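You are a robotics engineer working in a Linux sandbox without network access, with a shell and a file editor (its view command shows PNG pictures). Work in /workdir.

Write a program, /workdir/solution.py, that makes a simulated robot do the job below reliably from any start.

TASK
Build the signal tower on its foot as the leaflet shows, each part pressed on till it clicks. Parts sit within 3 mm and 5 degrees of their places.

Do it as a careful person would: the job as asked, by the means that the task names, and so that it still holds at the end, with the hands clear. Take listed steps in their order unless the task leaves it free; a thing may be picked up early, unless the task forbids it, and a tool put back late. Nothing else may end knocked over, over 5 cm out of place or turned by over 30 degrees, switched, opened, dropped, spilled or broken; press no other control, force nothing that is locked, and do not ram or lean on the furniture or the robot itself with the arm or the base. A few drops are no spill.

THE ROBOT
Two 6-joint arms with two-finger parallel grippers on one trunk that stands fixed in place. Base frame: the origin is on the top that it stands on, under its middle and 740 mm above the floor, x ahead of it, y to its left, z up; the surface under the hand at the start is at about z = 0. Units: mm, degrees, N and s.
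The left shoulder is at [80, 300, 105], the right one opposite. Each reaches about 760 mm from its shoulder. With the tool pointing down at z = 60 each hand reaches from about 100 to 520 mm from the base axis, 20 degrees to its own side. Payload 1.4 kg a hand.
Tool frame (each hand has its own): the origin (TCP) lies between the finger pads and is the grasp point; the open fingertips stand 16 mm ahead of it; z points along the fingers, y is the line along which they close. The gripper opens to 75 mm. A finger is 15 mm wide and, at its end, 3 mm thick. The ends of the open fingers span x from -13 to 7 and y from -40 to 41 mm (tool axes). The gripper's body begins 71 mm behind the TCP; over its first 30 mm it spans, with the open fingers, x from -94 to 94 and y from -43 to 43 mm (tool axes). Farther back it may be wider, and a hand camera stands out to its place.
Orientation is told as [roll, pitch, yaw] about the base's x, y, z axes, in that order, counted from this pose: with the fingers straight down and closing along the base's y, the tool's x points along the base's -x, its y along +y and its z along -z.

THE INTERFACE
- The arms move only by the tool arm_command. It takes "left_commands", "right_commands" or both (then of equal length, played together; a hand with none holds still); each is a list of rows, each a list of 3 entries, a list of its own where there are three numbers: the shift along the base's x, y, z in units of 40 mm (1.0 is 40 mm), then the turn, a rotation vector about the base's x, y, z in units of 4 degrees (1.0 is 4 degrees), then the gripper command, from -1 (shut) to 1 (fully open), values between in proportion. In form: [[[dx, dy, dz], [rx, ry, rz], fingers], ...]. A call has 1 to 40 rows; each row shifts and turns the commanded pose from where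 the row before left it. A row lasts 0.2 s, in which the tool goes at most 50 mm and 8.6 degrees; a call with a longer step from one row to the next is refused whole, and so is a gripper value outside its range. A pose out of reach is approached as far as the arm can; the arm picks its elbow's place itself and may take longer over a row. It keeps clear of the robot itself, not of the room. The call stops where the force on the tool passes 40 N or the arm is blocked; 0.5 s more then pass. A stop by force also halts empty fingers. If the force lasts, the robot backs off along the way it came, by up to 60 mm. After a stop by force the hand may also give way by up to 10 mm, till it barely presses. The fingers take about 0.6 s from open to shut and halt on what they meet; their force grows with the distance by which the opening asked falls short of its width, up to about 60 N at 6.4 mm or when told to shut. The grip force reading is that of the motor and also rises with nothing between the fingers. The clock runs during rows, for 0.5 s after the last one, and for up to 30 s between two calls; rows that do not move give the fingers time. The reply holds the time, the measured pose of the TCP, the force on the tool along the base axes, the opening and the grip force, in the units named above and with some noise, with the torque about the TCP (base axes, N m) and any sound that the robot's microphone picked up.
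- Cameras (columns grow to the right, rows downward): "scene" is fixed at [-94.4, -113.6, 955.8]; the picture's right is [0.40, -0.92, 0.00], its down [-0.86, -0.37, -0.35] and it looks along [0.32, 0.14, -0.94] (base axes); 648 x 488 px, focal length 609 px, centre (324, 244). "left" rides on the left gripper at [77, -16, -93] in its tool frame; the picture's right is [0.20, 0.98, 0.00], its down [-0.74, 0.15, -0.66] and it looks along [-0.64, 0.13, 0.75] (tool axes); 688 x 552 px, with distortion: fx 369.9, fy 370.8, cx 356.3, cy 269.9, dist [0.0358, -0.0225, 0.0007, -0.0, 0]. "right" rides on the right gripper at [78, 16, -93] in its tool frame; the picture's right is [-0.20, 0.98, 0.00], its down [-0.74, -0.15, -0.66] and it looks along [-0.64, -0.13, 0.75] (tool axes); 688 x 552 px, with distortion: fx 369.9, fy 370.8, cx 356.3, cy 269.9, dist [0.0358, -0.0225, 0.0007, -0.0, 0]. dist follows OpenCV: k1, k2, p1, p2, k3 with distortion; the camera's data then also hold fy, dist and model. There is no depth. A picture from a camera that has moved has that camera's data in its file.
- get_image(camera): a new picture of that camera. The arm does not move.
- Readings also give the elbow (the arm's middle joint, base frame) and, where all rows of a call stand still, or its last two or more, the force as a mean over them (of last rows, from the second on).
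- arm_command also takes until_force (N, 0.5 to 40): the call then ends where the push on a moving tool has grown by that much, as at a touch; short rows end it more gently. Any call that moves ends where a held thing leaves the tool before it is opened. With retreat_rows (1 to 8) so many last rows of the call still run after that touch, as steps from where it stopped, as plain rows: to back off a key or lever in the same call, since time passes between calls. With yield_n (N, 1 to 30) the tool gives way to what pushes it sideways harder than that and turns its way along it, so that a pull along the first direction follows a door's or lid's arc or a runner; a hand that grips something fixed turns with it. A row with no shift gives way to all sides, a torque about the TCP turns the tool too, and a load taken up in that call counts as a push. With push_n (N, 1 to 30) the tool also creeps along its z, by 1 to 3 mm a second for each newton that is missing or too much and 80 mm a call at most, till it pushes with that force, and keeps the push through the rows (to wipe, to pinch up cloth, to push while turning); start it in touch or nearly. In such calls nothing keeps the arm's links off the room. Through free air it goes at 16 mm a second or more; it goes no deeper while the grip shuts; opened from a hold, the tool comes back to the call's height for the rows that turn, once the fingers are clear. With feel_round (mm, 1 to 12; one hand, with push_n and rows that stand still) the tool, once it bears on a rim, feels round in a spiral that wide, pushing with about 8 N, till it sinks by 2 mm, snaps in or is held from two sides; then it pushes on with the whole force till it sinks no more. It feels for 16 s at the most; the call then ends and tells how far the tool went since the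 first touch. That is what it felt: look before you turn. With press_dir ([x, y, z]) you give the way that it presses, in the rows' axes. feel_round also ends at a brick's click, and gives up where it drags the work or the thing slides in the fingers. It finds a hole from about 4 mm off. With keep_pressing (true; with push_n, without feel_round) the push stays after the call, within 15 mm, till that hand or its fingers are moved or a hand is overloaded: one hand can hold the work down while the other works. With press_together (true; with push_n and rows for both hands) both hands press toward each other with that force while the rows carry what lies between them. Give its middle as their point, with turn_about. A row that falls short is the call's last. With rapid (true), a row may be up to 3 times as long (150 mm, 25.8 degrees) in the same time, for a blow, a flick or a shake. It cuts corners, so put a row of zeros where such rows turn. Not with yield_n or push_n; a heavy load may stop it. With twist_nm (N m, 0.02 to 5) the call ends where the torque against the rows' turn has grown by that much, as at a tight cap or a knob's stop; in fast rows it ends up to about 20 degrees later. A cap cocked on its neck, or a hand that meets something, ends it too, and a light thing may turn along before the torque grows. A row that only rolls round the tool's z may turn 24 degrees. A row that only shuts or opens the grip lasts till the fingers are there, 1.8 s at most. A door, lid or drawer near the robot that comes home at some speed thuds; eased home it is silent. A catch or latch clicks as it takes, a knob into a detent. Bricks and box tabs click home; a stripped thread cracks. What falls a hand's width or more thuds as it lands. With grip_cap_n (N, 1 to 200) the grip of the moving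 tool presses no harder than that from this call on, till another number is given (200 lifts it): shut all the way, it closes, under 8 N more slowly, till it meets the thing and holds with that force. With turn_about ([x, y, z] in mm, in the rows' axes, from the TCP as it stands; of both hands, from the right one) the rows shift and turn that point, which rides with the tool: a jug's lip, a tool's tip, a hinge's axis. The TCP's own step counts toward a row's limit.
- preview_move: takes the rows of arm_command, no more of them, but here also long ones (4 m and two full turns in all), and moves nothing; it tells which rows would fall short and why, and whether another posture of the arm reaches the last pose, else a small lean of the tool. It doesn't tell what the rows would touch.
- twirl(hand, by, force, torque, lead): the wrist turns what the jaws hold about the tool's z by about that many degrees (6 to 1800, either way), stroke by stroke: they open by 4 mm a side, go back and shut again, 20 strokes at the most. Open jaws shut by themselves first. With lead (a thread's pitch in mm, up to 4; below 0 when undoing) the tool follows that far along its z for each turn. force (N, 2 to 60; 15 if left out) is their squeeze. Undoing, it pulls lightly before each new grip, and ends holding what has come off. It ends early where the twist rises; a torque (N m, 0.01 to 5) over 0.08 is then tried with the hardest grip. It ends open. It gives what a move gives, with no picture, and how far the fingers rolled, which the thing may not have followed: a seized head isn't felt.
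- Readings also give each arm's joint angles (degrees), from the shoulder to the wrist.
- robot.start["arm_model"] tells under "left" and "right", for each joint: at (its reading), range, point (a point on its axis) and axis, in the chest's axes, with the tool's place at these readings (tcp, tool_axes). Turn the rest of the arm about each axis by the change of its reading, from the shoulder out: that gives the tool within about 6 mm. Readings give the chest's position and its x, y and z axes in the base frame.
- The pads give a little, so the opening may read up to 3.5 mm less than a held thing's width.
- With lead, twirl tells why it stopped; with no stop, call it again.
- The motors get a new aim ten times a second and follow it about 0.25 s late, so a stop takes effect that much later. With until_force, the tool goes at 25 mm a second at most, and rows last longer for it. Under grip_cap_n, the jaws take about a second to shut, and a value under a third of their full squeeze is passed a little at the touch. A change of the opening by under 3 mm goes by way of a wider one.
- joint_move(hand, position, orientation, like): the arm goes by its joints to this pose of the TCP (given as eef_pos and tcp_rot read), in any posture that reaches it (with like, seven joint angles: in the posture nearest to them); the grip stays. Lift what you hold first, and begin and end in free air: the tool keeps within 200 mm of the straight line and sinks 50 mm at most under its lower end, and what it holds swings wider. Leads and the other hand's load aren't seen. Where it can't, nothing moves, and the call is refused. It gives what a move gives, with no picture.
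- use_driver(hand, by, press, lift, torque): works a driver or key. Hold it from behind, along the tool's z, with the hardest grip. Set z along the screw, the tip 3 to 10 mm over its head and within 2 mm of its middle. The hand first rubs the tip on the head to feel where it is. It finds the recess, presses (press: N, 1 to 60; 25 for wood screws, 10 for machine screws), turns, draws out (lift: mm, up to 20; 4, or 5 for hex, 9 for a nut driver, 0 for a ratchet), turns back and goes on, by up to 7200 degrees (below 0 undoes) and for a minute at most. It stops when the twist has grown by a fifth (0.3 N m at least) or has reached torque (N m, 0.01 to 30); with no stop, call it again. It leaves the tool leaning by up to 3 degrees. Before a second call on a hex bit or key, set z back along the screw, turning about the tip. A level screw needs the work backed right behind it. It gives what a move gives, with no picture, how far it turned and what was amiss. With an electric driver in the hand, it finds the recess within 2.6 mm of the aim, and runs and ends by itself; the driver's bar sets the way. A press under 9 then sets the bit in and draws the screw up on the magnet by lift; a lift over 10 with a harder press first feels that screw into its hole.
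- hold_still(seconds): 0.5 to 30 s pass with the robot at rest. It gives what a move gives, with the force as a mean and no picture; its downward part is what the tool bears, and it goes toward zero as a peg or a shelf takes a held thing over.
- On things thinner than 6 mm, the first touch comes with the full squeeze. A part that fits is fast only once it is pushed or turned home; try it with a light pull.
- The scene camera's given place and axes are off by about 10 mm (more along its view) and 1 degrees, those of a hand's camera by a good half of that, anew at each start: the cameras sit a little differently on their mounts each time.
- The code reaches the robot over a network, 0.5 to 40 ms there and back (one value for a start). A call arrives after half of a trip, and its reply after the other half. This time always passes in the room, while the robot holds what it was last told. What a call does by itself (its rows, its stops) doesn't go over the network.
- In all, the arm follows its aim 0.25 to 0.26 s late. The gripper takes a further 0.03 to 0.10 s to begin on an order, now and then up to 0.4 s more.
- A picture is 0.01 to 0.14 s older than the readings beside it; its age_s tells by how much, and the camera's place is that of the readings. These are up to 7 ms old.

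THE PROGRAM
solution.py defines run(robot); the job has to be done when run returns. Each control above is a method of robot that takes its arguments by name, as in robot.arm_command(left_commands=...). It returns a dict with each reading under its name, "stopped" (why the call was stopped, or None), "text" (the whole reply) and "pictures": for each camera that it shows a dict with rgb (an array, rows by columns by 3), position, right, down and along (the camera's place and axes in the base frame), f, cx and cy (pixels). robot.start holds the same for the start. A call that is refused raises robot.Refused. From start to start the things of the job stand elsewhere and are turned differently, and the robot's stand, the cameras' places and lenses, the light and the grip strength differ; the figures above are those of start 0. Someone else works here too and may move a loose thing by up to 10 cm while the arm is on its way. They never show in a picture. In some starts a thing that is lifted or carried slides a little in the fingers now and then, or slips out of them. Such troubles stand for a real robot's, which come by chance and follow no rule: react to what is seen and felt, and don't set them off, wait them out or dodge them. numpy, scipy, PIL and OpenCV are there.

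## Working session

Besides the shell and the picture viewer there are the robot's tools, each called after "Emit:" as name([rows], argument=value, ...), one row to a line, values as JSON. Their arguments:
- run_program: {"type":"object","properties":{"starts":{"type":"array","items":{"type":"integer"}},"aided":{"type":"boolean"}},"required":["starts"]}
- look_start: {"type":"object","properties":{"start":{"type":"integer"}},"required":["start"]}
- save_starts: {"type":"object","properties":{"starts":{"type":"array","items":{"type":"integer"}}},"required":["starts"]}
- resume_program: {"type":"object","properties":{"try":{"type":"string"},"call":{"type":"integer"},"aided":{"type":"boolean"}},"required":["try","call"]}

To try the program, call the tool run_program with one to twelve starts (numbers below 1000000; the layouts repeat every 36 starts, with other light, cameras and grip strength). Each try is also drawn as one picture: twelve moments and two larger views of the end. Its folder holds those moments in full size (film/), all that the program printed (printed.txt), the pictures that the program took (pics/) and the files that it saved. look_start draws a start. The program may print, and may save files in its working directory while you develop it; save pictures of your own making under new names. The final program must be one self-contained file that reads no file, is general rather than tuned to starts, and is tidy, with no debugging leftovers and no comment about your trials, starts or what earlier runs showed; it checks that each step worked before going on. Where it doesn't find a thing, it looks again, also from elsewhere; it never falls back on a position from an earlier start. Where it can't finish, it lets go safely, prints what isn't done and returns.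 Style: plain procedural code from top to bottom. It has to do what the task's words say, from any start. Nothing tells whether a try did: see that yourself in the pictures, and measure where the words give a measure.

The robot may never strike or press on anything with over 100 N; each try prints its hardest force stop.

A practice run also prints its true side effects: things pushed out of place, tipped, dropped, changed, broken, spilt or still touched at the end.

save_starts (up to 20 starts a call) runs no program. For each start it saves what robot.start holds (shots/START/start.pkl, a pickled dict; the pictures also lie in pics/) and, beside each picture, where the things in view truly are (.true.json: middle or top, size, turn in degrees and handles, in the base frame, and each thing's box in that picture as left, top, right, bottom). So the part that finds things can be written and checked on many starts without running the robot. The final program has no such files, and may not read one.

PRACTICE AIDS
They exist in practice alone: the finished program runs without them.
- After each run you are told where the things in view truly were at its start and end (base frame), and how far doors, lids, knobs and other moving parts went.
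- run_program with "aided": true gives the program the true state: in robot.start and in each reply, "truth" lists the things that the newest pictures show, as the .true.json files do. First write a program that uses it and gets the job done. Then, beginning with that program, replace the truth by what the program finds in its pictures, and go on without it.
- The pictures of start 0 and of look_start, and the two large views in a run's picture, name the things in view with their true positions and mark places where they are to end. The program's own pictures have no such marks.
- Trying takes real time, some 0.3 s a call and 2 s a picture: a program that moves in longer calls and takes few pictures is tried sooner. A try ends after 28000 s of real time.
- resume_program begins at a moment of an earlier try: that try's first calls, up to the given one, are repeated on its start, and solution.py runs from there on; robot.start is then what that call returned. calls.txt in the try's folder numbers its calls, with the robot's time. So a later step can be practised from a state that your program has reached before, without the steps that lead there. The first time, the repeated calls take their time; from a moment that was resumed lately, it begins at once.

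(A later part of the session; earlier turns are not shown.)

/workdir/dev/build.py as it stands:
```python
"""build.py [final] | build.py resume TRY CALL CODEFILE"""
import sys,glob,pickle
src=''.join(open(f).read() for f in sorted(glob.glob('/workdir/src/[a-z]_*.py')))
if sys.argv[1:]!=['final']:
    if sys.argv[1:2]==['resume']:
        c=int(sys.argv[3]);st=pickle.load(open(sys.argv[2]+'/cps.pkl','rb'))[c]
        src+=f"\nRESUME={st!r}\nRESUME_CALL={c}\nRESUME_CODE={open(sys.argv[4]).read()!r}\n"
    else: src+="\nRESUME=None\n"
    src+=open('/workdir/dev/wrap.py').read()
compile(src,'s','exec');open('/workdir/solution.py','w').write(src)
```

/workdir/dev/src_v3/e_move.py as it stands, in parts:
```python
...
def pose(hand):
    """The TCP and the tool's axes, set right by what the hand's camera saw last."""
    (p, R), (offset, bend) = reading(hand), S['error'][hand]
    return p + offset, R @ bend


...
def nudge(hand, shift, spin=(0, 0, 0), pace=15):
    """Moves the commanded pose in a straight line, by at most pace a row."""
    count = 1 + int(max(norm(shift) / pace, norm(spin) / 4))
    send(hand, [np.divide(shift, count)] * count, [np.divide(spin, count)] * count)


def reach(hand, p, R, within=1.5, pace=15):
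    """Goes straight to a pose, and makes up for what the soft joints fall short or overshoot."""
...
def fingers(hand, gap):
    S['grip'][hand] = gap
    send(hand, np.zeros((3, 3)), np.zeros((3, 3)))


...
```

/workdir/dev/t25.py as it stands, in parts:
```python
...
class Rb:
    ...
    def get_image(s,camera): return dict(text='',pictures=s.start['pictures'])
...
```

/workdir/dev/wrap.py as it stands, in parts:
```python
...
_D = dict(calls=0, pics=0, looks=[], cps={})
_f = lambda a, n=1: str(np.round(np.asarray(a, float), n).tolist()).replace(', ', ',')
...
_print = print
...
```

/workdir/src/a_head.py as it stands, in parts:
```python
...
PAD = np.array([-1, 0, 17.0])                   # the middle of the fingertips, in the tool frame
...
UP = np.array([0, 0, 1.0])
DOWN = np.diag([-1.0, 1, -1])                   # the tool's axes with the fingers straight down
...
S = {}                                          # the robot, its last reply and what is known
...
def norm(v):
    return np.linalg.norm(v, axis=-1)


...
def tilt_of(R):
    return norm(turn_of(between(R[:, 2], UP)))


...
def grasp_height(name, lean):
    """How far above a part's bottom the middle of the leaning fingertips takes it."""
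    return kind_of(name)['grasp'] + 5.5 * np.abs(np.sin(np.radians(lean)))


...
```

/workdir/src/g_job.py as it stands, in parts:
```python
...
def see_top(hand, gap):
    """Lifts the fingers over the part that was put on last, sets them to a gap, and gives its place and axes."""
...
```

```bash
cd /workdir && cut -c1-190 runs/030_start0/log.txt
```

```text
[328] STEP built 9 clicks 8
[328] FASTEN right
[328] SEE_TOP right 0
[329]    mv r 3 [-4.1,-6.6,-17.6] > [229.0,-38.1,243.6] [4.1,-33.5,55.5] F [1.1,2.5,2.0] g 0.0
[330]    mv r 3 [0.0,0.0,0.0] > [229.0,-38.1,243.5] [4.1,-33.5,55.5] F [1.1,2.9,0.9] g 0.0
[331]    pic right ('grey buzz', [230.0, -30.0, 196.0], 183.0, 0) ('white top', [230.0, -30.0, 213.0], 205.0, 0)
[331]   locate (12, 6.0) share 0.88 7.6 d [1.0,-0.6,-0.1] tilt [-0.9,-1.2]
[331]   locate (8, 1.5) share 0.76 6.8 d [1.2,-0.5,-0.9] tilt [0.0,-0.0]
[331]   tower err [0.6,3.5,3.1] bend [2.7,-2.3,-1.1] 
[331] PRESS right [234.9,-28.1,222.8]
[332]    mv r 2 [1.8,1.0,-4.3] > [230.5,-37.5,239.6] [4.2,-33.6,55.3] F [-0.2,1.1,1.6] g 0.0
[333]    mv r 3 [0.0,0.0,-4.4] > [232.1,-36.4,236.3] [4.2,-33.9,55.2] F [0.7,1.7,2.3] g 0.0
[334]    mv r 2 [-1.5,-2.5,-1.9] > [232.0,-36.6,235.9] [4.0,-34.1,55.5] F [-1.3,-1.4,-1.3] g 0.0
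[335]    mv r 2 [-1.5,-2.5,-1.9] > [231.2,-37.0,235.3] [3.9,-33.8,55.6] F [-1.3,-1.6,2.1] g 0.0
[336]    mv r 2 [-1.5,-2.5,-1.9] > [231.7,-37.5,235.0] [3.9,-33.7,55.5] F [-1.0,-1.9,2.4] g 0.0
[337]    mv r 2 [-1.5,-2.5,-1.9] > [231.2,-38.5,235.0] [3.9,-33.7,55.5] F [1.2,1.6,6.9] g 0.0
[338]    mv r 2 [-1.5,-2.5,-1.9] > [231.2,-39.0,234.7] [4.0,-33.5,55.4] F [-1.5,-0.6,6.2] g 0.0
[339]    mv r 2 [-1.5,-2.5,-1.9] > [231.4,-38.9,234.4] [4.0,-33.6,55.4] F [-1.5,-0.8,7.1] g 0.0
[340]    mv r 2 [-1.5,-2.5,-1.9] > [230.9,-39.2,234.2] [3.9,-33.3,55.5] F [-1.3,-0.7,7.6] g 0.0
[341]    mv r 2 [-1.5,-2.5,-1.9] > [230.4,-39.4,234.0] [3.8,-33.5,55.6] F [1.3,1.2,12.1] g 0.0
[342]    mv r 2 [-1.5,-2.5,-1.9] > [231.2,-40.0,233.3] [3.8,-33.1,55.6] F [0.4,0.4,12.9] g 0.0
[343]    mv r 2 [-1.5,-2.5,-1.9] > [231.2,-39.6,232.9] [3.7,-33.1,55.7] F [0.1,-0.7,14.5] g 0.0
[344]    mv r 2 [-1.5,-2.5,-1.9] > [230.3,-40.2,232.7] [3.7,-33.0,55.8] F [0.0,-0.4,14.8] g 0.0
[345]    mv r 2 [-1.5,-2.5,-1.9] > [230.9,-39.9,231.7] [3.6,-33.0,55.9] F [0.3,0.3,16.7] g 0.0
[346]    mv r 2 [-1.5,-2.5,-1.9] > [231.0,-41.1,230.2] [3.9,-32.6,55.6] F [-1.1,-0.7,14.6] g 0.0
[347]    mv r 23 [19.3,32.8,24.5] > [230.2,-37.9,236.9] [4.1,-33.8,55.8] F [0.6,-0.3,0.9] g 0.0
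[348]    mv r 4 [0.0,0.0,12.0] > [231.2,-37.5,249.3] [4.1,-34.3,55.8] F [-1.0,-1.6,-2.8] g 0.0
[348] STEP built 9 clicks 8
[348] FASTEN right
[348] SEE_TOP right 66
[349]    mv r 1 [-0.5,-0.2,-6.0] > [229.6,-38.8,242.9] [4.1,-33.7,55.9] F [1.6,1.4,1.8] g 0.0
[350]    mv r 3 [0.0,0.0,0.0] > [230.2,-38.5,242.3] [4.1,-33.8,55.8] F [0.5,1.3,1.3] g 65.6
[351]    pic right ('grey buzz', [230.0, -30.0, 196.0], 183.0, 0) ('white top', [230.0, -30.0, 213.0], 205.0, 0)
[351]   locate (12, 6.0) share 0.87 7.2 d [-0.6,0.5,0.6] tilt [-0.9,-1.1]
[351]   locate (8, 1.5) share 0.76 7.0 d [-0.3,0.6,-0.2] tilt [-0.0,-0.0]
[351]   tower err [1.0,2.9,3.3] bend [2.7,-2.2,-1.1] 
[351] EASE right [235.2,-27.7,205.8]
[352]    mv r 3 [-1.7,-1.4,-20.9] > [227.3,-40.1,221.8] [4.1,-33.7,56.1] F [0.9,2.1,2.6] g 65.6
[353]    mv r 1 [0.8,0.2,-0.3] > [227.7,-39.7,221.1] [4.1,-33.8,56.0] F [0.4,1.1,2.3] g 65.6
[354]    mv r 3 [0.0,0.0,0.0] > [229.3,-39.5,221.1] [4.1,-33.7,55.9] F [-2.1,-0.9,-2.0] g 53.8
[355]    mv r 3 [0.0,0.0,0.0] > [229.1,-39.6,221.2] [4.0,-33.7,55.9] F [-0.2,-1.5,-0.5] g 48.3
[356]    mv r 3 [0.0,0.0,2.0] > [229.4,-39.9,222.2] [4.0,-33.5,55.8] F [-0.7,-1.4,-0.9] g 48.3
[357]    mv r 3 [0.0,0.0,2.0] > [229.2,-39.9,224.8] [4.0,-33.5,55.8] F [-1.2,-1.1,-5.1] g 48.3
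[358]    mv r 3 [0.0,0.0,0.0] > [229.1,-40.0,225.5] [4.1,-33.9,55.8] F [0.1,0.0,1.4] g 66.6
[358] STEP built 9 clicks 8
[358] FASTEN right
[358] SEE_TOP right 0
[359]    mv r 3 [1.4,2.9,17.7] > [231.7,-36.0,244.3] [4.0,-34.3,55.9] F [-1.3,-1.0,-2.7] g 66.6
[360]    mv r 3 [0.0,0.0,0.0] > [231.0,-36.1,243.8] [4.1,-34.2,55.9] F [-0.2,-0.2,-1.2] g 0.0
[361]    pic right ('grey buzz', [230.0, -30.0, 196.0], 183.0, 0) ('white top', [230.0, -30.0, 213.0], 205.0, 0)
[361]   locate (12, 6.0) share 0.91 7.6 d [-0.3,-0.3,0.9] tilt [-0.9,-1.2]
[361]   locate (8, 1.5) share 0.78 6.5 d [-0.1,-0.2,0.1] tilt [0.0,-0.0]
[361]   tower err [1.1,3.2,3.2] bend [2.8,-2.3,-1.1] 
[361] PRESS right [234.9,-28.0,222.8]
[362]    mv r 2 [-0.7,-0.8,-4.8] > [229.6,-38.3,238.3] [4.1,-33.7,56.0] F [1.4,2.3,0.7] g 0.0
[363]    mv r 1 [0.5,1.0,0.5] > [229.9,-38.1,238.4] [4.1,-33.7,55.9] F [-1.2,-1.7,-1.9] g 0.0
[364]    mv r 1 [0.3,0.8,0.4] > [230.1,-37.7,238.6] [4.1,-33.7,55.9] F [-0.2,-0.7,-0.9] g 0.0
[365]    mv r 2 [0.0,0.0,-3.6] > [230.5,-35.8,236.1] [4.1,-33.8,56.0] F [1.6,0.6,1.8] g 0.0
[366]    mv r 2 [-1.5,-2.5,-1.9] > [230.4,-36.2,235.7] [4.0,-33.9,56.1] F [-1.0,-1.2,1.2] g 0.0
[367]    mv r 2 [-1.5,-2.5,-1.9] > [230.3,-36.6,236.1] [4.0,-33.5,56.0] F [1.2,0.7,4.8] g 0.0
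[368]    mv r 2 [-1.5,-2.5,-1.9] > [230.8,-36.5,235.7] [3.9,-33.4,56.0] F [-0.5,-1.1,1.1] g 0.0
[369]    mv r 2 [-1.5,-2.5,-1.9] > [230.9,-36.7,234.9] [3.9,-33.6,55.9] F [0.4,1.7,7.1] g 0.0
[370]    mv r 2 [-1.5,-2.5,-1.9] > [230.6,-37.0,234.7] [3.9,-33.5,55.9] F [-0.9,-1.0,4.4] g 0.0
[371]    mv r 2 [-1.5,-2.5,-1.9] > [230.6,-37.6,234.9] [3.8,-33.4,55.9] F [1.3,1.0,9.3] g 0.0
[372]    mv r 2 [-1.5,-2.5,-1.9] > [230.5,-37.6,234.8] [3.6,-33.2,56.0] F [1.0,1.8,9.8] g 0.0
[373]    mv r 2 [-1.5,-2.5,-1.9] > [231.3,-37.9,234.1] [3.6,-32.8,55.9] F [-0.6,0.3,8.4] g 0.0
[374]    mv r 2 [-1.5,-2.5,-1.9] > [231.1,-38.4,233.4] [3.6,-33.0,55.9] F [-0.4,-0.4,10.5] g 0.0
[375]    mv r 2 [-1.5,-2.5,-1.9] > [230.6,-38.4,233.1] [3.5,-33.0,55.9] F [-0.9,-0.3,12.4] g 0.0
[376]    mv r 2 [-1.5,-2.5,-1.9] > [230.9,-38.6,232.7] [3.4,-32.8,56.0] F [-0.2,-0.8,12.1] g 0.0
[377]    mv r 2 [-1.5,-2.5,-1.9] > [230.8,-38.6,231.9] [3.2,-32.7,56.0] F [-0.8,-0.9,14.4] g 0.0
[378]    mv r 2 [-1.5,-2.5,-1.9] > [231.2,-39.2,231.3] [3.1,-32.6,56.1] F [-0.5,1.4,16.6] g 0.0
[379]    mv r 23 [19.0,32.1,24.5] > [231.4,-35.4,236.9] [3.8,-33.4,55.8] F [-0.2,-1.3,-0.6] g 0.0
[380]    mv r 4 [0.0,0.0,12.0] > [232.0,-33.9,250.7] [3.8,-34.0,55.9] F [-1.9,-1.7,-3.4] g 0.0
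[380] STEP built 9 clicks 8
[380] FASTEN right
[380] SEE_TOP right 66
[381]    mv r 2 [-1.7,-3.4,-7.5] > [229.3,-38.4,242.0] [3.8,-33.5,55.9] F [1.2,1.3,2.3] g 0.0
[382]    mv r 3 [0.0,0.0,0.0] > [229.1,-38.0,242.4] [3.8,-33.7,56.0] F [0.8,0.2,1.6] g 66.2
[383]    pic right ('grey buzz', [230.0, -30.0, 196.0], 183.0, 0) ('white top', [230.0, -30.0, 213.0], 205.0, 0)
[383]   locate (12, 6.0) share 0.89 7.3 d [-0.3,-0.3,0.5] tilt [-1.1,-1.1]
[383]   locate (8, 1.5) share 0.78 6.8 d [0.0,-0.0,-0.5] tilt [0.0,-0.0]
[383]   tower err [1.0,3.2,3.7] bend [2.8,-2.3,-1.1] 
[383] EASE right [235.1,-27.9,206.0]
[384]    mv r 3 [-0.8,-2.2,-21.2] > [228.7,-40.1,221.1] [3.8,-33.4,55.8] F [0.4,1.8,2.0] g 66.2
[385]    mv r 3 [0.0,0.0,0.0] > [228.3,-40.8,220.6] [3.8,-33.7,55.7] F [0.5,0.9,2.3] g 54.1
[386]    mv r 3 [0.0,0.0,0.0] > [228.7,-39.5,221.5] [3.8,-33.7,55.8] F [-1.4,-1.0,0.8] g 48.6
[387]    mv r 3 [0.0,0.0,2.0] > [229.0,-39.9,222.9] [3.8,-33.7,55.8] F [-0.3,-0.7,-2.5] g 48.6
[388]    mv r 3 [0.0,0.0,2.0] > [228.7,-40.2,224.6] [3.8,-33.6,55.8] F [-1.2,-1.7,-5.2] g 48.6
[389]    mv r 3 [0.0,0.0,2.0] > [228.6,-40.2,226.6] [3.8,-33.6,55.8] F [-0.9,-1.1,-4.7] g 48.6
[390]    mv r 3 [0.0,0.0,0.0] > [228.7,-40.1,227.3] [3.8,-33.7,55.8] F [-0.3,-0.5,-1.8] g 66.6
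[390] STEP built 9 clicks 8
[390] FASTEN right
[390] SEE_TOP right 0
[391]    mv r 2 [1.6,2.9,15.5] > [231.0,-37.1,243.6] [3.8,-34.1,55.8] F [-1.5,-1.6,-2.7] g 66.6
[392]    mv r 3 [0.0,0.0,0.0] > [230.3,-37.2,242.8] [3.8,-34.0,55.8] F [0.3,1.5,1.6] g 0.0
[393]    pic right ('grey buzz', [230.0, -30.0, 196.0], 183.0, 0) ('white top', [230.0, -30.0, 213.0], 205.0, 0)
[393]   locate (12, 6.0) share 0.88 7.5 d [0.0,-0.1,1.1] tilt [-1.1,-1.1]
[393]   locate (8, 1.5) share 0.81 6.8 d [0.4,0.1,0.2] tilt [0.0,0.0]
[393]   tower err [0.6,3.1,3.5] bend [2.8,-2.3,-1.1] 
[393] PRESS right [234.7,-28.1,222.9]
[394]    mv r 1 [0.2,0.3,-3.9] > [230.2,-38.3,238.9] [3.8,-33.7,55.7] F [0.7,0.9,1.6] g 0.0
[395]    mv r 1 [0.2,1.0,-0.0] > [230.0,-37.7,238.4] [3.8,-33.6,55.8] F [-0.3,-0.1,-1.1] g 0.0
[396]    mv r 2 [0.0,0.0,-3.5] > [231.5,-36.0,235.8] [3.8,-34.0,55.8] F [-1.6,-0.9,-1.1] g 0.0
[397]    mv r 2 [-1.5,-2.5,-1.9] > [231.3,-36.4,235.7] [3.8,-33.7,55.8] F [-0.6,-0.7,-0.5] g 0.0
[398]    mv r 2 [-1.5,-2.5,-1.9] > [230.8,-36.9,235.5] [3.7,-33.7,55.9] F [-1.2,-1.6,0.8] g 0.0
[399]    mv r 2 [-1.5,-2.5,-1.9] > [230.7,-37.6,235.4] [3.8,-33.6,55.8] F [0.0,-0.3,3.2] g 0.0
[400]    mv r 2 [-1.5,-2.5,-1.9] > [230.6,-38.0,235.1] [3.7,-33.5,55.8] F [1.5,1.0,6.7] g 0.0
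[401]    mv r 2 [-1.5,-2.5,-1.9] > [230.0,-37.7,234.8] [3.6,-33.2,56.0] F [-0.5,0.2,7.9] g 0.0
[402]    mv r 2 [-1.5,-2.5,-1.9] > [229.9,-37.7,234.6] [3.5,-33.2,56.0] F [0.2,0.4,8.7] g 0.0
[403]    mv r 2 [-1.5,-2.5,-1.9] > [230.9,-37.9,234.3] [3.6,-33.0,55.9] F [-0.8,0.2,9.5] g 0.0
[404]    mv r 2 [-1.5,-2.5,-1.9] > [230.4,-38.2,233.9] [3.5,-33.0,56.0] F [1.0,0.0,11.2] g 0.0
[405]    mv r 2 [-1.5,-2.5,-1.9] > [230.1,-38.3,233.2] [3.5,-32.8,56.0] F [0.1,-1.9,11.2] g 0.0
[406]    mv r 2 [-1.5,-2.5,-1.9] > [230.3,-38.8,233.0] [3.5,-32.8,56.0] F [0.4,0.6,14.5] g 0.0
[407]    mv r 2 [-1.5,-2.5,-1.9] > [230.8,-39.4,232.7] [3.5,-32.7,55.9] F [-0.4,1.1,15.3] g 0.0
[408]    mv r 2 [-1.5,-2.5,-1.9] > [230.9,-38.9,231.7] [3.4,-32.6,56.0] F [-1.0,-0.3,15.3] g 0.0
[409]    mv r 2 [-1.5,-2.5,-1.9] > [230.4,-39.6,230.6] [3.4,-32.4,56.0] F [0.7,-0.6,16.6] g 0.0
[410]    mv r 23 [19.3,32.2,24.5] > [230.3,-35.9,236.6] [3.9,-33.6,55.9] F [0.4,-1.4,-1.9] g 0.0
[411]    mv r 4 [0.0,0.0,12.0] > [231.9,-34.3,249.7] [3.8,-34.2,55.9] F [-1.1,-1.4,-3.0] g 0.0
[411] STEP built 9 clicks 8
[411] FASTEN right
[411] SEE_TOP right 66
[412]    mv r 1 [-1.2,-3.0,-6.8] > [229.4,-38.0,242.0] [3.8,-33.7,55.9] F [1.2,1.4,2.4] g 0.0
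[413]    mv r 3 [0.0,0.0,0.0] > [229.9,-38.0,242.8] [3.8,-33.7,55.9] F [0.5,-0.5,-0.7] g 65.9
[414]    pic right ('grey buzz', [230.0, -30.0, 196.0], 183.0, 0) ('white top', [230.0, -30.0, 213.0], 205.0, 0)
[414]   locate (12, 6.0) share 0.86 7.3 d [0.2,-0.4,0.9] tilt [-1.0,-1.0]
[414]   locate (8, 1.5) share 0.78 7.0 d [0.4,-0.3,0.1] tilt [0.0,0.1]
[414]   tower err [0.2,3.4,3.4] bend [2.8,-2.3,-1.1] 
[414] EASE right [235.2,-27.7,205.8]
[415]    mv r 3 [-0.7,-2.3,-21.5] > [228.7,-41.1,220.6] [3.8,-33.3,55.7] F [0.2,1.7,2.5] g 65.9
[416]    mv r 1 [0.4,0.6,0.5] > [228.6,-40.7,220.4] [3.8,-33.3,55.7] F [0.3,1.4,0.7] g 65.9
[417]    mv r 3 [0.0,0.0,0.0] > [228.7,-40.5,220.8] [3.9,-33.6,55.9] F [1.1,1.9,2.1] g 53.8
[418]    mv r 3 [0.0,0.0,0.0] > [228.9,-40.3,220.8] [3.9,-33.4,55.9] F [-1.5,-1.6,-0.8] g 48.3
[419]    mv r 3 [0.0,0.0,2.0] > [229.1,-40.3,221.3] [3.9,-33.2,55.9] F [-0.2,-1.3,-0.9] g 48.3
[420]    mv r 3 [0.0,0.0,2.0] > [229.1,-40.3,224.5] [3.8,-33.2,55.9] F [-1.5,-1.9,-5.5] g 48.3
[421]    mv r 3 [0.0,0.0,0.0] > [229.2,-40.2,225.5] [3.9,-33.7,55.9] F [0.9,1.4,1.5] g 66.6
[421] STEP built 9 clicks 8
[421] FASTEN right
[421] SEE_TOP right 0
[422]    mv r 3 [2.0,2.7,17.6] > [231.8,-36.7,243.4] [3.9,-34.2,55.9] F [-1.2,-1.4,-3.6] g 66.6
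[423]    mv r 3 [0.0,0.0,0.0] > [232.3,-36.3,244.3] [3.9,-34.0,55.8] F [-1.3,-0.7,-1.4] g 0.0
[424]    pic right ('grey buzz', [230.0, -30.0, 196.0], 183.0, 0) ('white top', [230.0, -30.0, 213.0], 205.0, 0)
[424]   locate (12, 6.0) share 0.90 7.5 d [-0.7,-0.2,1.0] tilt [-1.0,-1.1]
[424]   locate (8, 1.5) share 0.78 6.5 d [-0.3,0.1,-0.1] tilt [-0.0,0.0]
[424]   tower err [0.5,3.3,3.5] bend [2.7,-2.4,-1.1] 
[424] PRESS right [234.7,-28.3,223.0]
[425]    mv r 2 [-1.6,-0.9,-5.3] > [230.4,-38.5,238.0] [3.9,-33.4,55.8] F [0.8,0.9,2.4] g 0.0
[426]    mv r 1 [0.2,0.9,0.7] > [230.6,-38.5,238.0] [4.0,-33.4,55.8] F [-0.2,-0.5,-0.5] g 0.0
[427]    mv r 1 [0.0,0.9,0.7] > [230.5,-37.3,239.5] [3.9,-33.6,55.9] F [-0.6,-2.0,-1.8] g 0.0
[428]    mv r 3 [0.0,0.0,-4.5] > [230.4,-35.8,236.1] [3.6,-34.0,56.3] F [1.2,1.2,3.8] g 0.0
[429]    mv r 2 [-1.5,-2.5,-1.9] > [230.5,-36.9,235.8] [3.7,-33.8,56.1] F [0.3,-0.9,2.1] g 0.0
[430]    mv r 2 [-1.5,-2.5,-1.9] > [230.7,-36.8,235.5] [3.6,-33.8,56.2] F [-0.7,-1.2,1.9] g 0.0
[431]    mv r 2 [-1.5,-2.5,-1.9] > [230.7,-36.8,234.9] [3.5,-33.9,56.2] F [-1.5,-1.6,2.2] g 0.0
[432]    mv r 2 [-1.5,-2.5,-1.9] > [231.2,-37.8,234.8] [3.7,-33.8,56.0] F [1.1,0.7,8.5] g 0.0
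[433]    mv r 2 [-1.5,-2.5,-1.9] > [231.2,-37.9,234.6] [3.6,-33.6,56.1] F [-1.5,0.6,6.5] g 0.0
[434]    mv r 2 [-1.5,-2.5,-1.9] > [231.1,-38.0,234.3] [3.4,-33.5,56.2] F [-0.8,0.5,8.3] g 0.0
[435]    mv r 2 [-1.5,-2.5,-1.9] > [230.8,-38.2,234.1] [3.4,-33.4,56.2] F [-0.3,0.3,10.1] g 0.0
[436]    mv r 2 [-1.5,-2.5,-1.9] > [230.4,-38.5,233.7] [3.3,-33.3,56.3] F [0.6,0.6,11.9] g 0.0
[437]    mv r 2 [-1.5,-2.5,-1.9] > [231.0,-39.0,233.4] [3.5,-33.1,56.1] F [0.4,0.6,13.7] g 0.0
[438]    mv r 2 [-1.5,-2.5,-1.9] > [231.1,-39.5,232.5] [3.5,-33.0,56.1] F [-1.2,-1.0,14.3] g 0.0
[439]    mv r 2 [-1.5,-2.5,-1.9] > [231.0,-39.3,232.2] [3.4,-32.9,56.2] F [-0.3,-0.9,13.9] g 0.0
[440]    mv r 2 [-1.5,-2.5,-1.9] > [230.9,-39.3,231.5] [3.4,-33.0,56.3] F [-0.8,0.3,17.5] g 0.0
[441]    mv r 2 [-1.5,-2.5,-1.9] > [230.1,-39.4,230.3] [3.2,-32.4,56.5] F [0.3,-0.2,16.8] g 0.0
[442]    mv r 23 [19.2,32.1,24.5] > [230.6,-36.3,236.8] [3.4,-33.6,56.4] F [0.9,1.3,2.3] g 0.0
[443]    mv r 4 [0.0,0.0,12.0] > [231.0,-34.6,249.8] [3.4,-34.1,56.5] F [-0.6,-1.8,-3.0] g 0.0
[443] STEP built 9 clicks 8
[443] FASTEN right
[443] SEE_TOP right 66
[444]    mv r 1 [-0.2,-2.9,-6.9] > [230.2,-38.9,242.3] [3.4,-33.5,56.2] F [0.5,2.7,2.1] g 0.0
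[445]    mv r 3 [0.0,0.0,0.0] > [229.8,-38.4,242.4] [3.6,-33.6,56.4] F [1.9,1.0,1.6] g 65.6
[446]    pic right ('grey buzz', [230.0, -30.0, 196.0], 183.0, 0) ('white top', [230.0, -30.0, 213.0], 205.0, 0)
[446]   locate (12, 6.0) share 0.90 7.4 d [-0.9,-0.1,0.9] tilt [-1.0,-1.2]
[446]   locate (8, 1.5) share 0.80 6.8 d [-0.5,0.2,-0.2] tilt [0.1,-0.0]
[446]   tower err [1.0,3.1,3.7] bend [2.8,-2.4,-1.1] 
[446] EASE right [235.1,-27.9,206.0]
[447]    mv r 3 [-1.5,-1.8,-21.1] > [227.7,-40.6,220.8] [3.6,-33.5,56.4] F [2.6,2.4,2.9] g 65.6
[448]    mv r 3 [0.0,0.0,0.0] > [228.6,-40.7,221.4] [3.6,-33.5,56.3] F [-1.0,-0.2,-2.1] g 53.8
[449]    mv r 3 [0.0,0.0,0.0] > [228.5,-40.6,221.4] [3.6,-33.5,56.3] F [-0.9,-0.3,0.3] g 48.3
[450]    mv r 3 [0.0,0.0,2.0] > [228.4,-40.9,221.6] [3.6,-33.4,56.3] F [-1.2,-1.3,-3.7] g 48.3
[451]    mv r 3 [0.0,0.0,2.0] > [228.8,-40.5,224.0] [3.6,-33.3,56.3] F [-1.6,-1.1,-4.6] g 48.3
[452]    mv r 3 [0.0,0.0,2.0] > [228.7,-40.3,225.6] [3.6,-33.2,56.3] F [-0.7,0.5,-4.5] g 48.3
[453]    mv r 3 [0.0,0.0,0.0] > [228.6,-41.1,227.2] [3.7,-33.6,56.2] F [1.2,1.8,2.2] g 66.6
[454]    mv r 2 [0.0,0.0,20.0] > [229.2,-39.5,247.3] [3.6,-34.2,56.3] F [-1.7,-1.4,-2.4] g 66.6
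[455]    pic right ('grey buzz', [230.0, -30.0, 196.0], 183.0, 0) ('white top', [230.0, -30.0, 213.0], 205.0, 0)
```

```bash
cd /workdir && for f in runs/*/printed.txt runs/*/log.txt; do n=$(grep -c "pop" $f); [ "$n" != 0 ] && echo $f $n $(grep -o "heard: [a-z ,]*" $f | sed 's/heard: //' | tr '\n' ';'); done; ls dev/r*.py
```

```text
runs/008_start6/printed.txt 1 snap stopped in row ;snap, pop;snap stopped in row ;
runs/009_start6/printed.txt 1 snap, pop;
runs/010_start6/printed.txt 1 pop;snap;
runs/011_start6/printed.txt 1 snap;pop;
runs/016_start6/printed.txt 3 pop, pop, pop;snap, snap;snap, pop;pop;
runs/017_start6/printed.txt 1 pop, pop, pop;snap, snap;
runs/018_start0/printed.txt 1 snap, pop;
runs/018_start6/printed.txt 1 snap, pop;
runs/019_start6/printed.txt 3 pop;pop;pop, snap;
runs/022_start0/printed.txt 1 pop;
runs/022_start22/printed.txt 1 snap, pop;
runs/022_start34/printed.txt 1 pop, snap;
runs/027_start22/printed.txt 1 pop;thud;
runs/016_start6/log.txt 6 snap;snap;snap;snap;snap;pop, pop, pop;pop, pop, pop;snap, snap;snap, snap;snap, pop;snap, pop;pop;pop;
runs/017_start6/log.txt 2 pop, pop, pop;pop, pop, pop;snap, snap;snap, snap;
runs/018_start0/log.txt 2 snap;snap;snap;snap;snap, pop;snap, pop;snap;snap;
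runs/018_start6/log.txt 2 snap;snap;snap;snap;snap;snap;snap, pop;snap, pop;snap;
runs/019_start6/log.txt 6 snap;pop;pop;pop;pop;pop, snap;pop, snap;
runs/022_start0/log.txt 2 snap;snap;snap;snap;snap;snap;snap;snap;snap;pop;pop;
runs/022_start22/log.txt 2 snap;snap;snap;snap;snap;snap;snap;snap;snap, pop;snap, pop;
runs/022_start34/log.txt 2 snap;snap;snap;snap;snap;pop, snap;pop, snap;
runs/027_start22/log.txt 2 pop;pop;thud;thud;
dev/r1.py
dev/r2.py
dev/r3.py
dev/r4.py
dev/r5.py
dev/r6.py
dev/r7.py
dev/r8.py
```

```bash
cd /workdir && cut -c1-210 runs/010_start6/printed.txt | head -50; echo; cut -c1-170 runs/019_start6/log.txt | head -70; cat dev/r5.py dev/r6.py
```

```text
rel [0 0 2] {} [266.6, -69.8, 60.4] [-0.1, -24.7, 46.6] F [1.5, 1.6, -1.8] g 48.2 
rel [0 0 2] {} [266.4, -69.5, 60.7] [-0.1, -24.8, 46.6] F [-1.2, -1.3, -4.5] g 48.2  heard: pop
[('black ter', [280.0, -80.0], 27.0, 0)]
rel [ 0  0 -2] {} [266.0, -69.9, 61.2] [-0.1, -24.6, 46.6] F [1.2, -0.2, 0.2] g 48.2 
rel [ 0  0 -2] {} [266.1, -69.7, 59.8] [-0.1, -24.7, 46.6] F [0.5, 0.0, 0.9] g 48.2  heard: snap
rel [2 2 0] {} [266.6, -69.8, 59.6] [-0.1, -24.4, 46.6] F [-3.3, -3.8, 0.9] g 48.2 
rel [2 2 0] {} [266.6, -69.8, 59.3] [-0.2, -23.9, 46.6] F [-3.9, -5.8, 4.4] g 48.2 
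rel [2 2 0] {} [266.7, -69.6, 59.2] [-0.2, -23.1, 46.7] F [-3.4, -5.2, 5.4] g 48.2 
rel [2 2 0] {} [266.9, -69.6, 58.9] [-0.2, -22.7, 46.7] F [-5.3, -5.3, 6.8] g 48.2 
rel [2 2 0] {} [267.6, -69.5, 58.9] [-0.2, -22.0, 46.7] F [-5.5, -6.4, 6.6] g 48.2 
rel [2 2 0] {} [267.6, -69.2, 58.6] [-0.2, -21.2, 46.7] F [-5.8, -7.3, 8.7] g 48.2 
rel [2 2 0] {} [267.8, -69.3, 58.4] [-0.2, -20.9, 46.7] F [-6.3, -7.1, 10.0] g 48.2 
rel [2 2 0] {} [268.3, -69.5, 58.1] [-0.3, -20.1, 46.7] F [-6.8, -7.4, 9.7] g 48.2 
rel [2 2 0] {} [268.5, -69.4, 57.8] [-0.3, -19.6, 46.7] F [-7.5, -8.9, 12.5] g 48.2 
rel [2 2 0] {} [269.0, -69.5, 57.5] [-0.3, -18.9, 46.6] F [-7.7, -9.5, 14.2] g 48.2 
[('black ter', [280.0, -80.0], 26.0, 0)]

[268] SEE_TOP left
[269]    mv l 4 [1.6,-2.6,31.1] > [277.0,-85.7,221.1] [0.2,-32.6,-60.5] F [-1.5,3.1,-3.0] g 66.2
[270]    mv l 3 [0.0,0.0,0.0] > [276.5,-85.2,218.9] [0.2,-32.0,-60.4] F [1.1,-3.1,1.7] g 33.5
[271]    pic left ('red lamp ', [280.0, -80.0, 158.0], 139.0, 0) ('red lens', [280.0, -80.0, 170.0], 152.0, 0)
[271]   locate (8, 6) share 0.88 12.2 d [-0.3,1.1,1.2] tilt [-0.6,0.3]
[272]    mv l 1 [1.9,-0.7,-1.5] > [278.1,-84.6,218.6] [0.1,-32.0,-60.2] F [0.1,-0.5,0.6] g 33.5
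[273]    mv l 1 [0.2,-0.9,-0.8] > [278.8,-84.8,218.7] [0.1,-32.1,-60.1] F [-0.3,0.7,1.4] g 33.5
[274]    mv l 1 [-0.2,-0.8,-0.9] > [278.4,-85.8,217.4] [0.1,-32.0,-60.2] F [0.0,-1.6,1.0] g 33.5
[275]    mv l 1 [-0.2,0.4,-1.0] > [278.6,-86.1,216.8] [0.1,-31.9,-60.2] F [-1.2,2.9,-1.7] g 33.5
[276]    mv l 1 [-0.2,0.4,-1.0] > [278.6,-85.4,213.4] [0.1,-31.6,-60.2] F [0.3,1.2,-0.8] g 33.5
[277]    mv l 1 [-0.2,0.4,-1.0] > [279.4,-86.2,215.1] [0.1,-31.9,-60.1] F [-1.6,3.3,-2.4] g 33.5
[278]    mv l 1 [-0.2,0.4,-1.0] > [279.1,-86.3,214.4] [0.1,-31.5,-60.2] F [-0.1,1.0,0.0] g 33.5
[279]    mv l 1 [-0.2,0.4,-1.0] > [279.1,-85.3,212.9] [0.1,-31.2,-60.1] F [0.8,-1.6,1.0] g 33.5
[280]    mv l 1 [-0.2,0.4,-1.0] > [279.0,-85.6,211.8] [0.2,-31.0,-60.2] F [1.5,-3.4,5.2] g 33.5
[281]    mv l 1 [-0.2,0.4,-1.0] > [278.3,-85.2,211.7] [0.1,-30.7,-60.2] F [-2.1,3.4,-3.0] g 33.5
[282]    mv l 1 [-0.2,0.4,-1.0] > [278.9,-85.7,211.4] [0.1,-30.9,-60.2] F [0.4,-2.2,4.4] g 33.5
[283]    mv l 1 [-0.2,0.4,-1.0] > [278.7,-85.6,211.2] [0.1,-30.9,-60.2] F [1.2,-3.0,4.9] g 33.5
[284]    mv l 1 [-0.2,0.4,-1.0] > [279.0,-85.3,210.3] [0.1,-30.6,-60.2] F [-1.7,2.4,-1.5] g 33.5 heard: snap
[285]    mv l 1 [-0.2,0.4,-1.0] > [279.1,-85.8,210.2] [0.2,-30.7,-60.2] F [0.2,-1.3,4.9] g 33.5
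[286]    mv l 1 [-0.2,0.4,-1.0] > [279.2,-85.4,210.0] [0.1,-30.6,-60.2] F [-2.5,3.2,0.5] g 33.5
[287]    mv l 1 [-0.2,0.4,-1.0] > [279.3,-85.7,209.9] [0.2,-30.8,-60.2] F [0.1,-1.8,6.8] g 33.5
[288]    mv l 1 [-0.2,0.4,-1.0] > [279.5,-85.3,209.2] [0.1,-30.6,-60.1] F [-2.3,3.4,3.2] g 33.5
[289]    mv l 1 [-0.2,0.4,-1.0] > [279.6,-85.2,209.2] [0.1,-30.6,-60.1] F [-1.9,2.0,5.4] g 33.5
[290]    mv l 1 [-0.2,0.4,-1.0] > [279.6,-85.8,209.0] [0.1,-30.7,-60.1] F [-0.2,-0.1,7.5] g 33.5 heard: pop
[290] PRINT [290] heard: pop
[291]    mv l 1 [-0.2,0.4,-1.0] > [280.9,-87.5,209.0] [0.1,-31.2,-60.1] F [-2.6,3.5,4.7] g 33.5
[292]    mv l 1 [-0.2,0.4,-1.0] > [281.2,-88.5,208.8] [0.1,-31.5,-60.0] F [-2.3,2.8,6.5] g 33.5
[293]    mv l 1 [-0.2,0.4,-1.0] > [281.1,-90.2,208.7] [0.2,-31.5,-60.2] F [-1.7,3.5,5.8] g 33.5
[294]    mv l 1 [-0.2,0.4,-1.0] > [282.3,-90.8,208.6] [0.1,-31.8,-60.1] F [-0.6,1.3,8.9] g 33.5
[295]    mv l 1 [-0.2,0.4,-1.0] > [283.1,-91.4,208.5] [0.1,-32.0,-60.1] F [0.5,-0.7,12.0] g 33.5
[296]    mv l 1 [-0.2,0.4,-1.0] > [283.5,-91.4,208.6] [0.1,-32.0,-60.0] F [0.4,-1.0,13.0] g 33.5
[297]    mv l 1 [-0.2,0.4,-1.0] > [282.7,-92.2,208.4] [0.2,-32.0,-60.2] F [-1.5,2.6,9.3] g 33.5
[298]    mv l 1 [-0.2,0.4,-1.0] > [284.1,-92.4,208.1] [0.1,-32.1,-60.0] F [-1.9,2.6,10.0] g 33.5
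[299]    mv l 1 [-0.2,0.4,-1.0] > [284.6,-93.4,208.0] [0.1,-32.4,-60.0] F [-0.7,0.2,12.9] g 33.5 heard: pop
[299] PRINT [299] heard: pop
[300]    mv l 1 [-0.2,0.4,-1.0] > [283.7,-94.0,207.8] [0.2,-32.0,-60.2] F [-0.8,1.9,11.0] g 33.5
[301]    pic left ('red lamp ', [286.0, -88.0, 158.0], 136.0, 5) ('red lens', [286.0, -89.0, 169.0], 149.0, 5)
[302]    mv l 8 [4.6,-8.0,19.5] > [280.6,-86.5,210.8] [0.2,-31.1,-60.1] F [1.8,-3.2,3.8] g 33.5 heard: pop, snap
[302] PRINT [302] heard: pop, snap
hand=S['hand'];n=S['built']
def true():
    v=look(hand);e=S['error'][hand]
    fit=locate(v,kind_of(ORDER[n-1]),S['foot']+(seat_height(n-1)+1.5)*UP,np.eye(3),6,3)
    level(hand,fit,S['foot']+(seat_height(n-1)+1.5)*UP,1)
    p,R=pose(hand);fw=unit(-R[:,0]*[1,1,0]);t=p+R@TIP-S['foot']-(tower_height(n)+1.5)*UP
    _print('tip',_f([t@fw,t@np.cross(UP,fw),t[2]]),'lean %.1f'%tilt_of(R@DOWN),'read z',S['reply'][hand+'_eef_pos'][2],_f(joint_angles(hand)),'F',_f(S['reply'][hand+'_force']),S['clicks'],'%.2f'%fit['share'])
true()
_print([_f(x,2) for x in give(hand)])
R=pose(hand)[1]
reach(hand,S['foot']+(tower_height(n)+1.5+3)*UP-R@TIP,R,1,4);true()
for i in range(12):
    nudge(hand,-2*UP,pace=1);true()
    if S['clicks']>0:break
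for i in range(i+2):
    nudge(hand,2*UP,pace=1);true()
hand=S['hand'];n=S['built']
def true():
    v=look(hand);e=S['error'][hand]
    fit=locate(v,kind_of(ORDER[n-1]),S['foot']+(seat_height(n-1)+1.5)*UP,np.eye(3),6,3)
    level(hand,fit,S['foot']+(seat_height(n-1)+1.5)*UP,1)
    p,R=pose(hand);fw=unit(-R[:,0]*[1,1,0]);t=p+R@TIP-S['foot']-(tower_height(n)+1.5)*UP
    _print('tip',_f([t@fw,t@np.cross(UP,fw),t[2]]),'lean %.1f'%tilt_of(R@DOWN),'read z',S['reply'][hand+'_eef_pos'][2],_f(joint_angles(hand)),'F',_f(S['reply'][hand+'_force']),S['clicks'],'%.2f'%fit['share'])
true()
_print([_f(x,2) for x in give(hand)])
R=pose(hand)[1]
way,shift,spin=give(hand)
reach(hand,S['foot']+(tower_height(n)+1.5)*UP+4*way-R@TIP,R,1,4);true()
for i in range(11):
    nudge(hand,-2*shift,-2*spin,2);true()
    if S['clicks']>0:break
```

```bash
cd /workdir && cat > dev/r9.py <<'E'
S['sounds']=0;hand=S['hand']
def T(txt=''):
    r=S['robot'].r.get_image(camera=hand);_D['calls']+=1
    t=sorted([(x['centre'][2],x['foot_top_z'][0],x['tilt'],x['centre'][:2]) for x in r['truth'] if 'tilt' in x and norm(np.array(x['centre'][:2])-S['foot'][:2])<45])
    _print(txt,'z',S['reply'][hand+'_eef_pos'][2],'F',_f(S['reply'][hand+'_force']),'clicks',S['clicks'],[int(x[1]) for x in t],t[0][2:],t[-1][2:])
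def true_ease(h):
    place,axes=see_top(hand,66);R=pose(hand)[1]
    reach(hand, place + (grasp_height('cap', tilt_of(R @ DOWN)) + 1) * UP - R @ PAD, R, 0.8, 8)
    fingers(hand,54);fingers(hand,44);T('grip')
    for i in range(h):
        nudge(hand,2*UP,pace=1);T('up')
true_ease(4)
for i in range(7):
    nudge(hand,-2*UP,pace=1);T('down')
    if S['clicks']==9:break
fingers(hand,66);T('open')
E
python3 dev/build.py resume runs/022_start0 328 dev/r9.py
```

```text
(no output)
```

Emit:
resume_program(try="022_start0", call=328, aided=true)

```text
start 0: the program ran to its end; ended at 414 s after 31 calls; force stops 0; side effects: none; picture: runs/031_start0/film.png
truly, at the start (base frame, mm): black terminal base middle [314.0, 103.0, 15.0], turned 6.0 degrees; green lamp unit middle [34.0, -101.0, 19.0], turned -60.0 degrees; green lens middle [271.0, 300.0, 19.0], turned -11.0 degrees; yellow lamp unit middle [98.0, 41.0, 19.0], turned 122.0 degrees; yellow lens middle [270.0, 189.0, 19.0], turned 150.0 degrees; red lamp unit middle [168.0, -102.0, 19.0], turned 132.0 degrees; red lens middle [240.0, -188.0, 19.0], turned 45.0 degrees; grey buzzer middle [355.0, -85.0, 14.0], turned -179.0 degrees; white top cap middle [115.0, 165.0, 9.0], turned 162.0 degrees; orange finger pin middle [270.0, 405.0, 24.0], turned -90.0 degrees; leaflet middle [523.0, -130.0, 133.0], turned -88.0 degrees; brass air fitting middle [175.0, 462.0, 20.0], turned -90.0 degrees; brass air fitting middle [175.0, 508.0, 20.0], turned -90.0 degrees; leaflet middle [499.0, 670.0, 133.0], turned -90.0 degrees
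truly, at the end (base frame, mm): black terminal base middle [230.0, -30.0, 41.0], turned -19.0 degrees; green lamp unit middle [230.0, -30.0, 69.0], turned -15.0 degrees; green lens middle [230.0, -30.0, 81.0], turned -101.0 degrees; yellow lamp unit middle [230.0, -30.0, 113.0], turned -143.0 degrees; yellow lens middle [230.0, -30.0, 125.0], turned 139.0 degrees; red lamp unit middle [230.0, -30.0, 158.0], turned -170.0 degrees; red lens middle [230.0, -30.0, 169.0], turned 25.0 degrees; grey buzzer middle [230.0, -30.0, 196.0], turned -174.0 degrees; white top cap middle [230.0, -30.0, 213.0], turned 121.0 degrees; orange finger pin middle [270.0, 405.0, 24.0], turned -90.0 degrees; orange finger pin middle [270.0, 445.0, 24.0], turned -90.0 degrees; orange finger pin middle [270.0, 485.0, 24.0], turned -90.0 degrees; brass air fitting middle [175.0, 462.0, 20.0], turned -90.0 degrees; orange finger pin middle [270.0, 525.0, 24.0], turned -90.0 degrees; brass air fitting middle [175.0, 508.0, 20.0], turned -90.0 degrees; leaflet middle [523.0, -130.0, 133.0], turned -88.0 degrees
grip z 221.7 F [-0.2,0.3,-0.4] clicks 8 [26, 50, 62, 94, 106, 138, 151, 183, 205] (0, [230.0, -30.0]) (0, [230.0, -30.0])
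up z 222.3 F [1.2,-0.5,-2.1] clicks 8 [26, 50, 62, 94, 107, 139, 151, 183, 205] (0, [230.0, -30.0]) (0, [230.0, -30.0])
up z 223.9 F [-0.3,-0.3,-4.8] clicks 8 [28, 52, 64, 96, 108, 141, 153, 185, 207] (0, [230.0, -30.0]) (0, [230.0, -31.0])
up z 226.6 F [-1.6,-1.1,-4.8] clicks 8 [31, 55, 67, 99, 111, 143, 155, 187, 210] (0, [230.0, -30.0]) (0, [230.0, -31.0])
up z 228.6 F [0.2,-1.4,-4.5] clicks 8 [33, 57, 69, 101, 113, 145, 157, 189, 211] (0, [229.0, -31.0]) (0, [230.0, -32.0])
down z 227.4 F [0.3,0.0,-0.9] clicks 8 [32, 56, 68, 100, 112, 144, 156, 188, 210] (0, [230.0, -30.0]) (0, [230.0, -31.0])
down z 224.7 F [1.2,1.4,-0.9] clicks 8 [29, 53, 65, 97, 109, 141, 153, 185, 207] (0, [230.0, -30.0]) (0, [230.0, -31.0])
down z 222.8 F [2.7,2.6,1.3] clicks 8 [27, 51, 63, 95, 107, 140, 152, 184, 206] (0, [230.0, -30.0]) (0, [230.0, -31.0])
down z 221.9 F [0.6,1.5,2.0] clicks 8 [26, 50, 62, 94, 106, 138, 150, 183, 205] (0, [230.0, -30.0]) (0, [230.0, -31.0])
down z 221.3 F [0.1,-0.4,4.5] clicks 8 [26, 50, 62, 94, 106, 138, 150, 183, 205] (0, [230.0, -30.0]) (0, [231.0, -30.0])
down z 220.9 F [1.3,0.6,6.6] clicks 8 [26, 50, 62, 94, 106, 138, 150, 182, 205] (1, [230.0, -30.0]) (1, [232.0, -28.0])
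down z 220.5 F [0.2,0.2,7.3] clicks 8 [26, 50, 62, 94, 106, 138, 150, 182, 204] (1, [230.0, -29.0]) (1, [233.0, -26.0])
open z 216.4 F [0.3,0.5,1.3] clicks 8 [26, 50, 62, 94, 106, 139, 151, 183, 205] (0, [230.0, -30.0]) (0, [230.0, -30.0])
END built 9 clicks 8 calls 359 pics 1 real 45 cpu 1
```

```bash
cd /workdir && grep -B7 -A5 "heard: pop, pop" runs/017_start6/log.txt | cut -c1-200 | head -30; echo; grep -B6 -A12 "heard: snap, snap" runs/016_start6/log.txt | cut -c1-200 | head -50; cat runs/023_start0/printed.txt | cut -c1-200 | head -30
```

```text
[320]    mv l 1 [0.1,-0.5,0.1] > [279.3,-75.9,169.7] [-0.7,-37.7,-60.3] F [1.2,-1.9,0.4] g 48.2
[321]    mv l 1 [0.1,-0.6,0.1] > [279.8,-76.9,170.6] [-0.7,-37.8,-60.3] F [-1.8,0.7,-0.6] g 48.2
[322]    pic left ('yellow le', [280.0, -80.0], 107.0, 0) ('red lamp ', [284.0, -79.0], 145.0, 7)
[323]    mv l 3 [0.0,0.0,0.0] > [278.8,-76.8,170.8] [-0.5,-37.8,-60.7] F [-0.4,-1.4,0.9] g 64.4
[324]    pic left ('yellow le', [280.0, -80.0], 107.0, 0) ('red lamp ', [285.0, -77.0], 137.0, 7)
[325]    mv l 3 [1.6,3.1,-9.4] > [281.0,-74.5,160.2] [-0.5,-38.0,-60.3] F [0.5,-1.4,0.4] g 64.4
[326]    mv l 1 [-0.4,0.6,0.8] > [280.8,-74.0,161.3] [-0.5,-38.2,-60.3] F [1.2,-3.2,1.5] g 64.4
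[327]    mv l 3 [0.0,0.0,0.0] > [279.8,-75.1,162.4] [-0.6,-38.4,-60.2] F [-1.7,2.0,0.2] g 48.6 heard: pop, pop, pop
[327] PRINT [327] heard: pop, pop, pop
[328]    mv l 4 [0.0,0.0,10.0] > [280.0,-74.5,172.6] [-0.4,-38.5,-60.3] F [-2.0,2.9,-1.9] g 48.6
[329]    pic left ('yellow le', [280.0, -80.0], 107.0, 0) ('red lamp ', [287.0, -77.0], 149.0, 5)
[330]    mv l 2 [-7.0,2.0,-1.0] > [274.1,-71.8,171.0] [-0.1,-38.0,-60.8] F [-0.2,1.7,-2.3] g 48.6
[331]    mv l 1 [-0.8,-0.5,0.4] > [273.4,-72.6,171.3] [-0.1,-38.1,-61.0] F [-1.5,2.0,-1.9] g 48.6
[332]    mv l 1 [-0.4,0.1,-2.2] > [272.9,-72.3,170.2] [-0.4,-37.8,-60.5] F [-1.1,2.6,-0.6] g 48.6

[281]    mv l 6 [1.3,-0.7,41.8] > [278.1,-83.9,208.4] [0.0,-35.3,-60.4] F [-2.0,3.0,-2.0] g 64.1
[282]    mv l 3 [0.0,0.0,0.0] > [277.7,-83.0,207.3] [0.0,-35.0,-60.3] F [-0.5,0.8,-1.7] g 0.0
[283]    pic left ('yellow le', [280.0, -81.0], 106.0, 0) ('red lamp ', [280.0, -81.0], 140.0, 0)
[283]   locate (6, 3.0, 3) share 0.80 249 d [0.9,-0.5,0.6] tilt [-0.5,0.5]
[283]   tower [281.5,-89.3,0.0] sag -6.5 bend [0.4,2.6,-0.1] 
[284]    mv l 2 [0.6,-0.6,-6.5] > [278.8,-83.3,200.9] [0.0,-34.7,-60.2] F [0.5,-1.5,1.5] g 0.0
[285]    mv l 1 [0.0,0.0,-1.2] > [279.5,-84.1,200.3] [0.0,-35.1,-60.2] F [0.7,-1.8,3.2] g 0.0 heard: snap, snap
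[285] PRINT [285] heard: snap, snap
[286]    mv l 5 [0.0,0.0,28.0] > [278.9,-84.8,228.4] [0.0,-35.3,-60.3] F [-1.4,3.1,-3.4] g 0.0
[286] STEP built 6 clicks 4
[286] PICK left red lens -80.3 30
[286] TRAVEL left [139.7,-166.8,68.0] -80.3 30
[286] PARK right
[287]    mv l 11 [-140.9,-71.9,-140.2] > [138.1,-154.9,87.0] [0.4,-32.1,-80.3] F [-0.8,3.3,-1.0] g 74.5
[288]    pic left ('yellow le', [280.0, -80.0], 106.0, 0) ('red lamp ', [280.0, -80.0], 140.0, 0)
[288]   locate (36, 18.0, 3) share 0.83 227 d [1.3,-21.2,-0.7] tilt [0.1,0.0]
[288]   see_part red lens [141.1,-188.0,-0.0] sag -5.8 bend [0.3,2.6,-0.1]
[289]    mv l 2 [1.3,-23.0,0.0] > [139.0,-179.0,87.4] [0.7,-33.0,-80.7] F [0.0,4.4,-1.7] g 74.5
[290]    mv l 2 [0.4,1.1,-22.9] > [138.6,-177.2,66.5] [0.5,-32.3,-80.6] F [0.1,0.1,0.9] g 74.5
[291]    mv l 2 [0.6,-0.5,-1.4] > [139.9,-177.8,64.4] [0.5,-32.3,-80.5] F [-0.9,-0.4,1.0] g 74.5
before 8 [1.6,2.2,1.7] [('bla', 26.0, 0), ('gre', 50.0, 0), ('gre', 62.0, 0), ('yel', 94.0, 0), ('yel', 106.0, 0), ('red', 139.0, 0), ('red', 151.0, 0), ('gre', 183.0, 0), ('whi', 205.0, 0)]
gripped 8 [-0.3,0.7,0.2] [('bla', 26.0, 0), ('gre', 50.0, 0), ('gre', 62.0, 0), ('yel', 94.0, 0), ('yel', 106.0, 0), ('red', 138.0, 0), ('red', 151.0, 0), ('gre', 183.0, 0), ('whi', 205.0, 0)]
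lift 8 [-1.3,-1.7,-5.1] [('bla', 26.0, 1), ('gre', 50.0, 1), ('gre', 62.0, 1), ('yel', 94.0, 1), ('yel', 106.0, 1), ('red', 139.0, 1), ('red', 151.0, 0), ('gre', 183.0, 0), ('whi', 205.0, 0)]
lift 8 [-1.7,-1.4,-4.3] [('bla', 27.0, 1), ('gre', 51.0, 1), ('gre', 63.0, 1), ('yel', 96.0, 1), ('yel', 108.0, 1), ('red', 140.0, 0), ('red', 152.0, 0), ('gre', 184.0, 0), ('whi', 206.0, 0)]
lift 8 [-0.3,-0.7,-4.4] [('bla', 30.0, 1), ('gre', 54.0, 1), ('gre', 66.0, 1), ('yel', 98.0, 1), ('yel', 110.0, 1), ('red', 142.0, 1), ('red', 154.0, 1), ('gre', 186.0, 1), ('whi', 208.0, 0)]
lift 8 [-0.2,-0.5,-4.3] [('bla', 32.0, 1), ('gre', 56.0, 1), ('gre', 68.0, 1), ('yel', 100.0, 1), ('yel', 112.0, 1), ('red', 144.0, 1), ('red', 156.0, 0), ('gre', 189.0, 0), ('whi', 211.0, 0)]
END built 9 clicks 8 calls 354 pics 14 real 34 cpu 2
```

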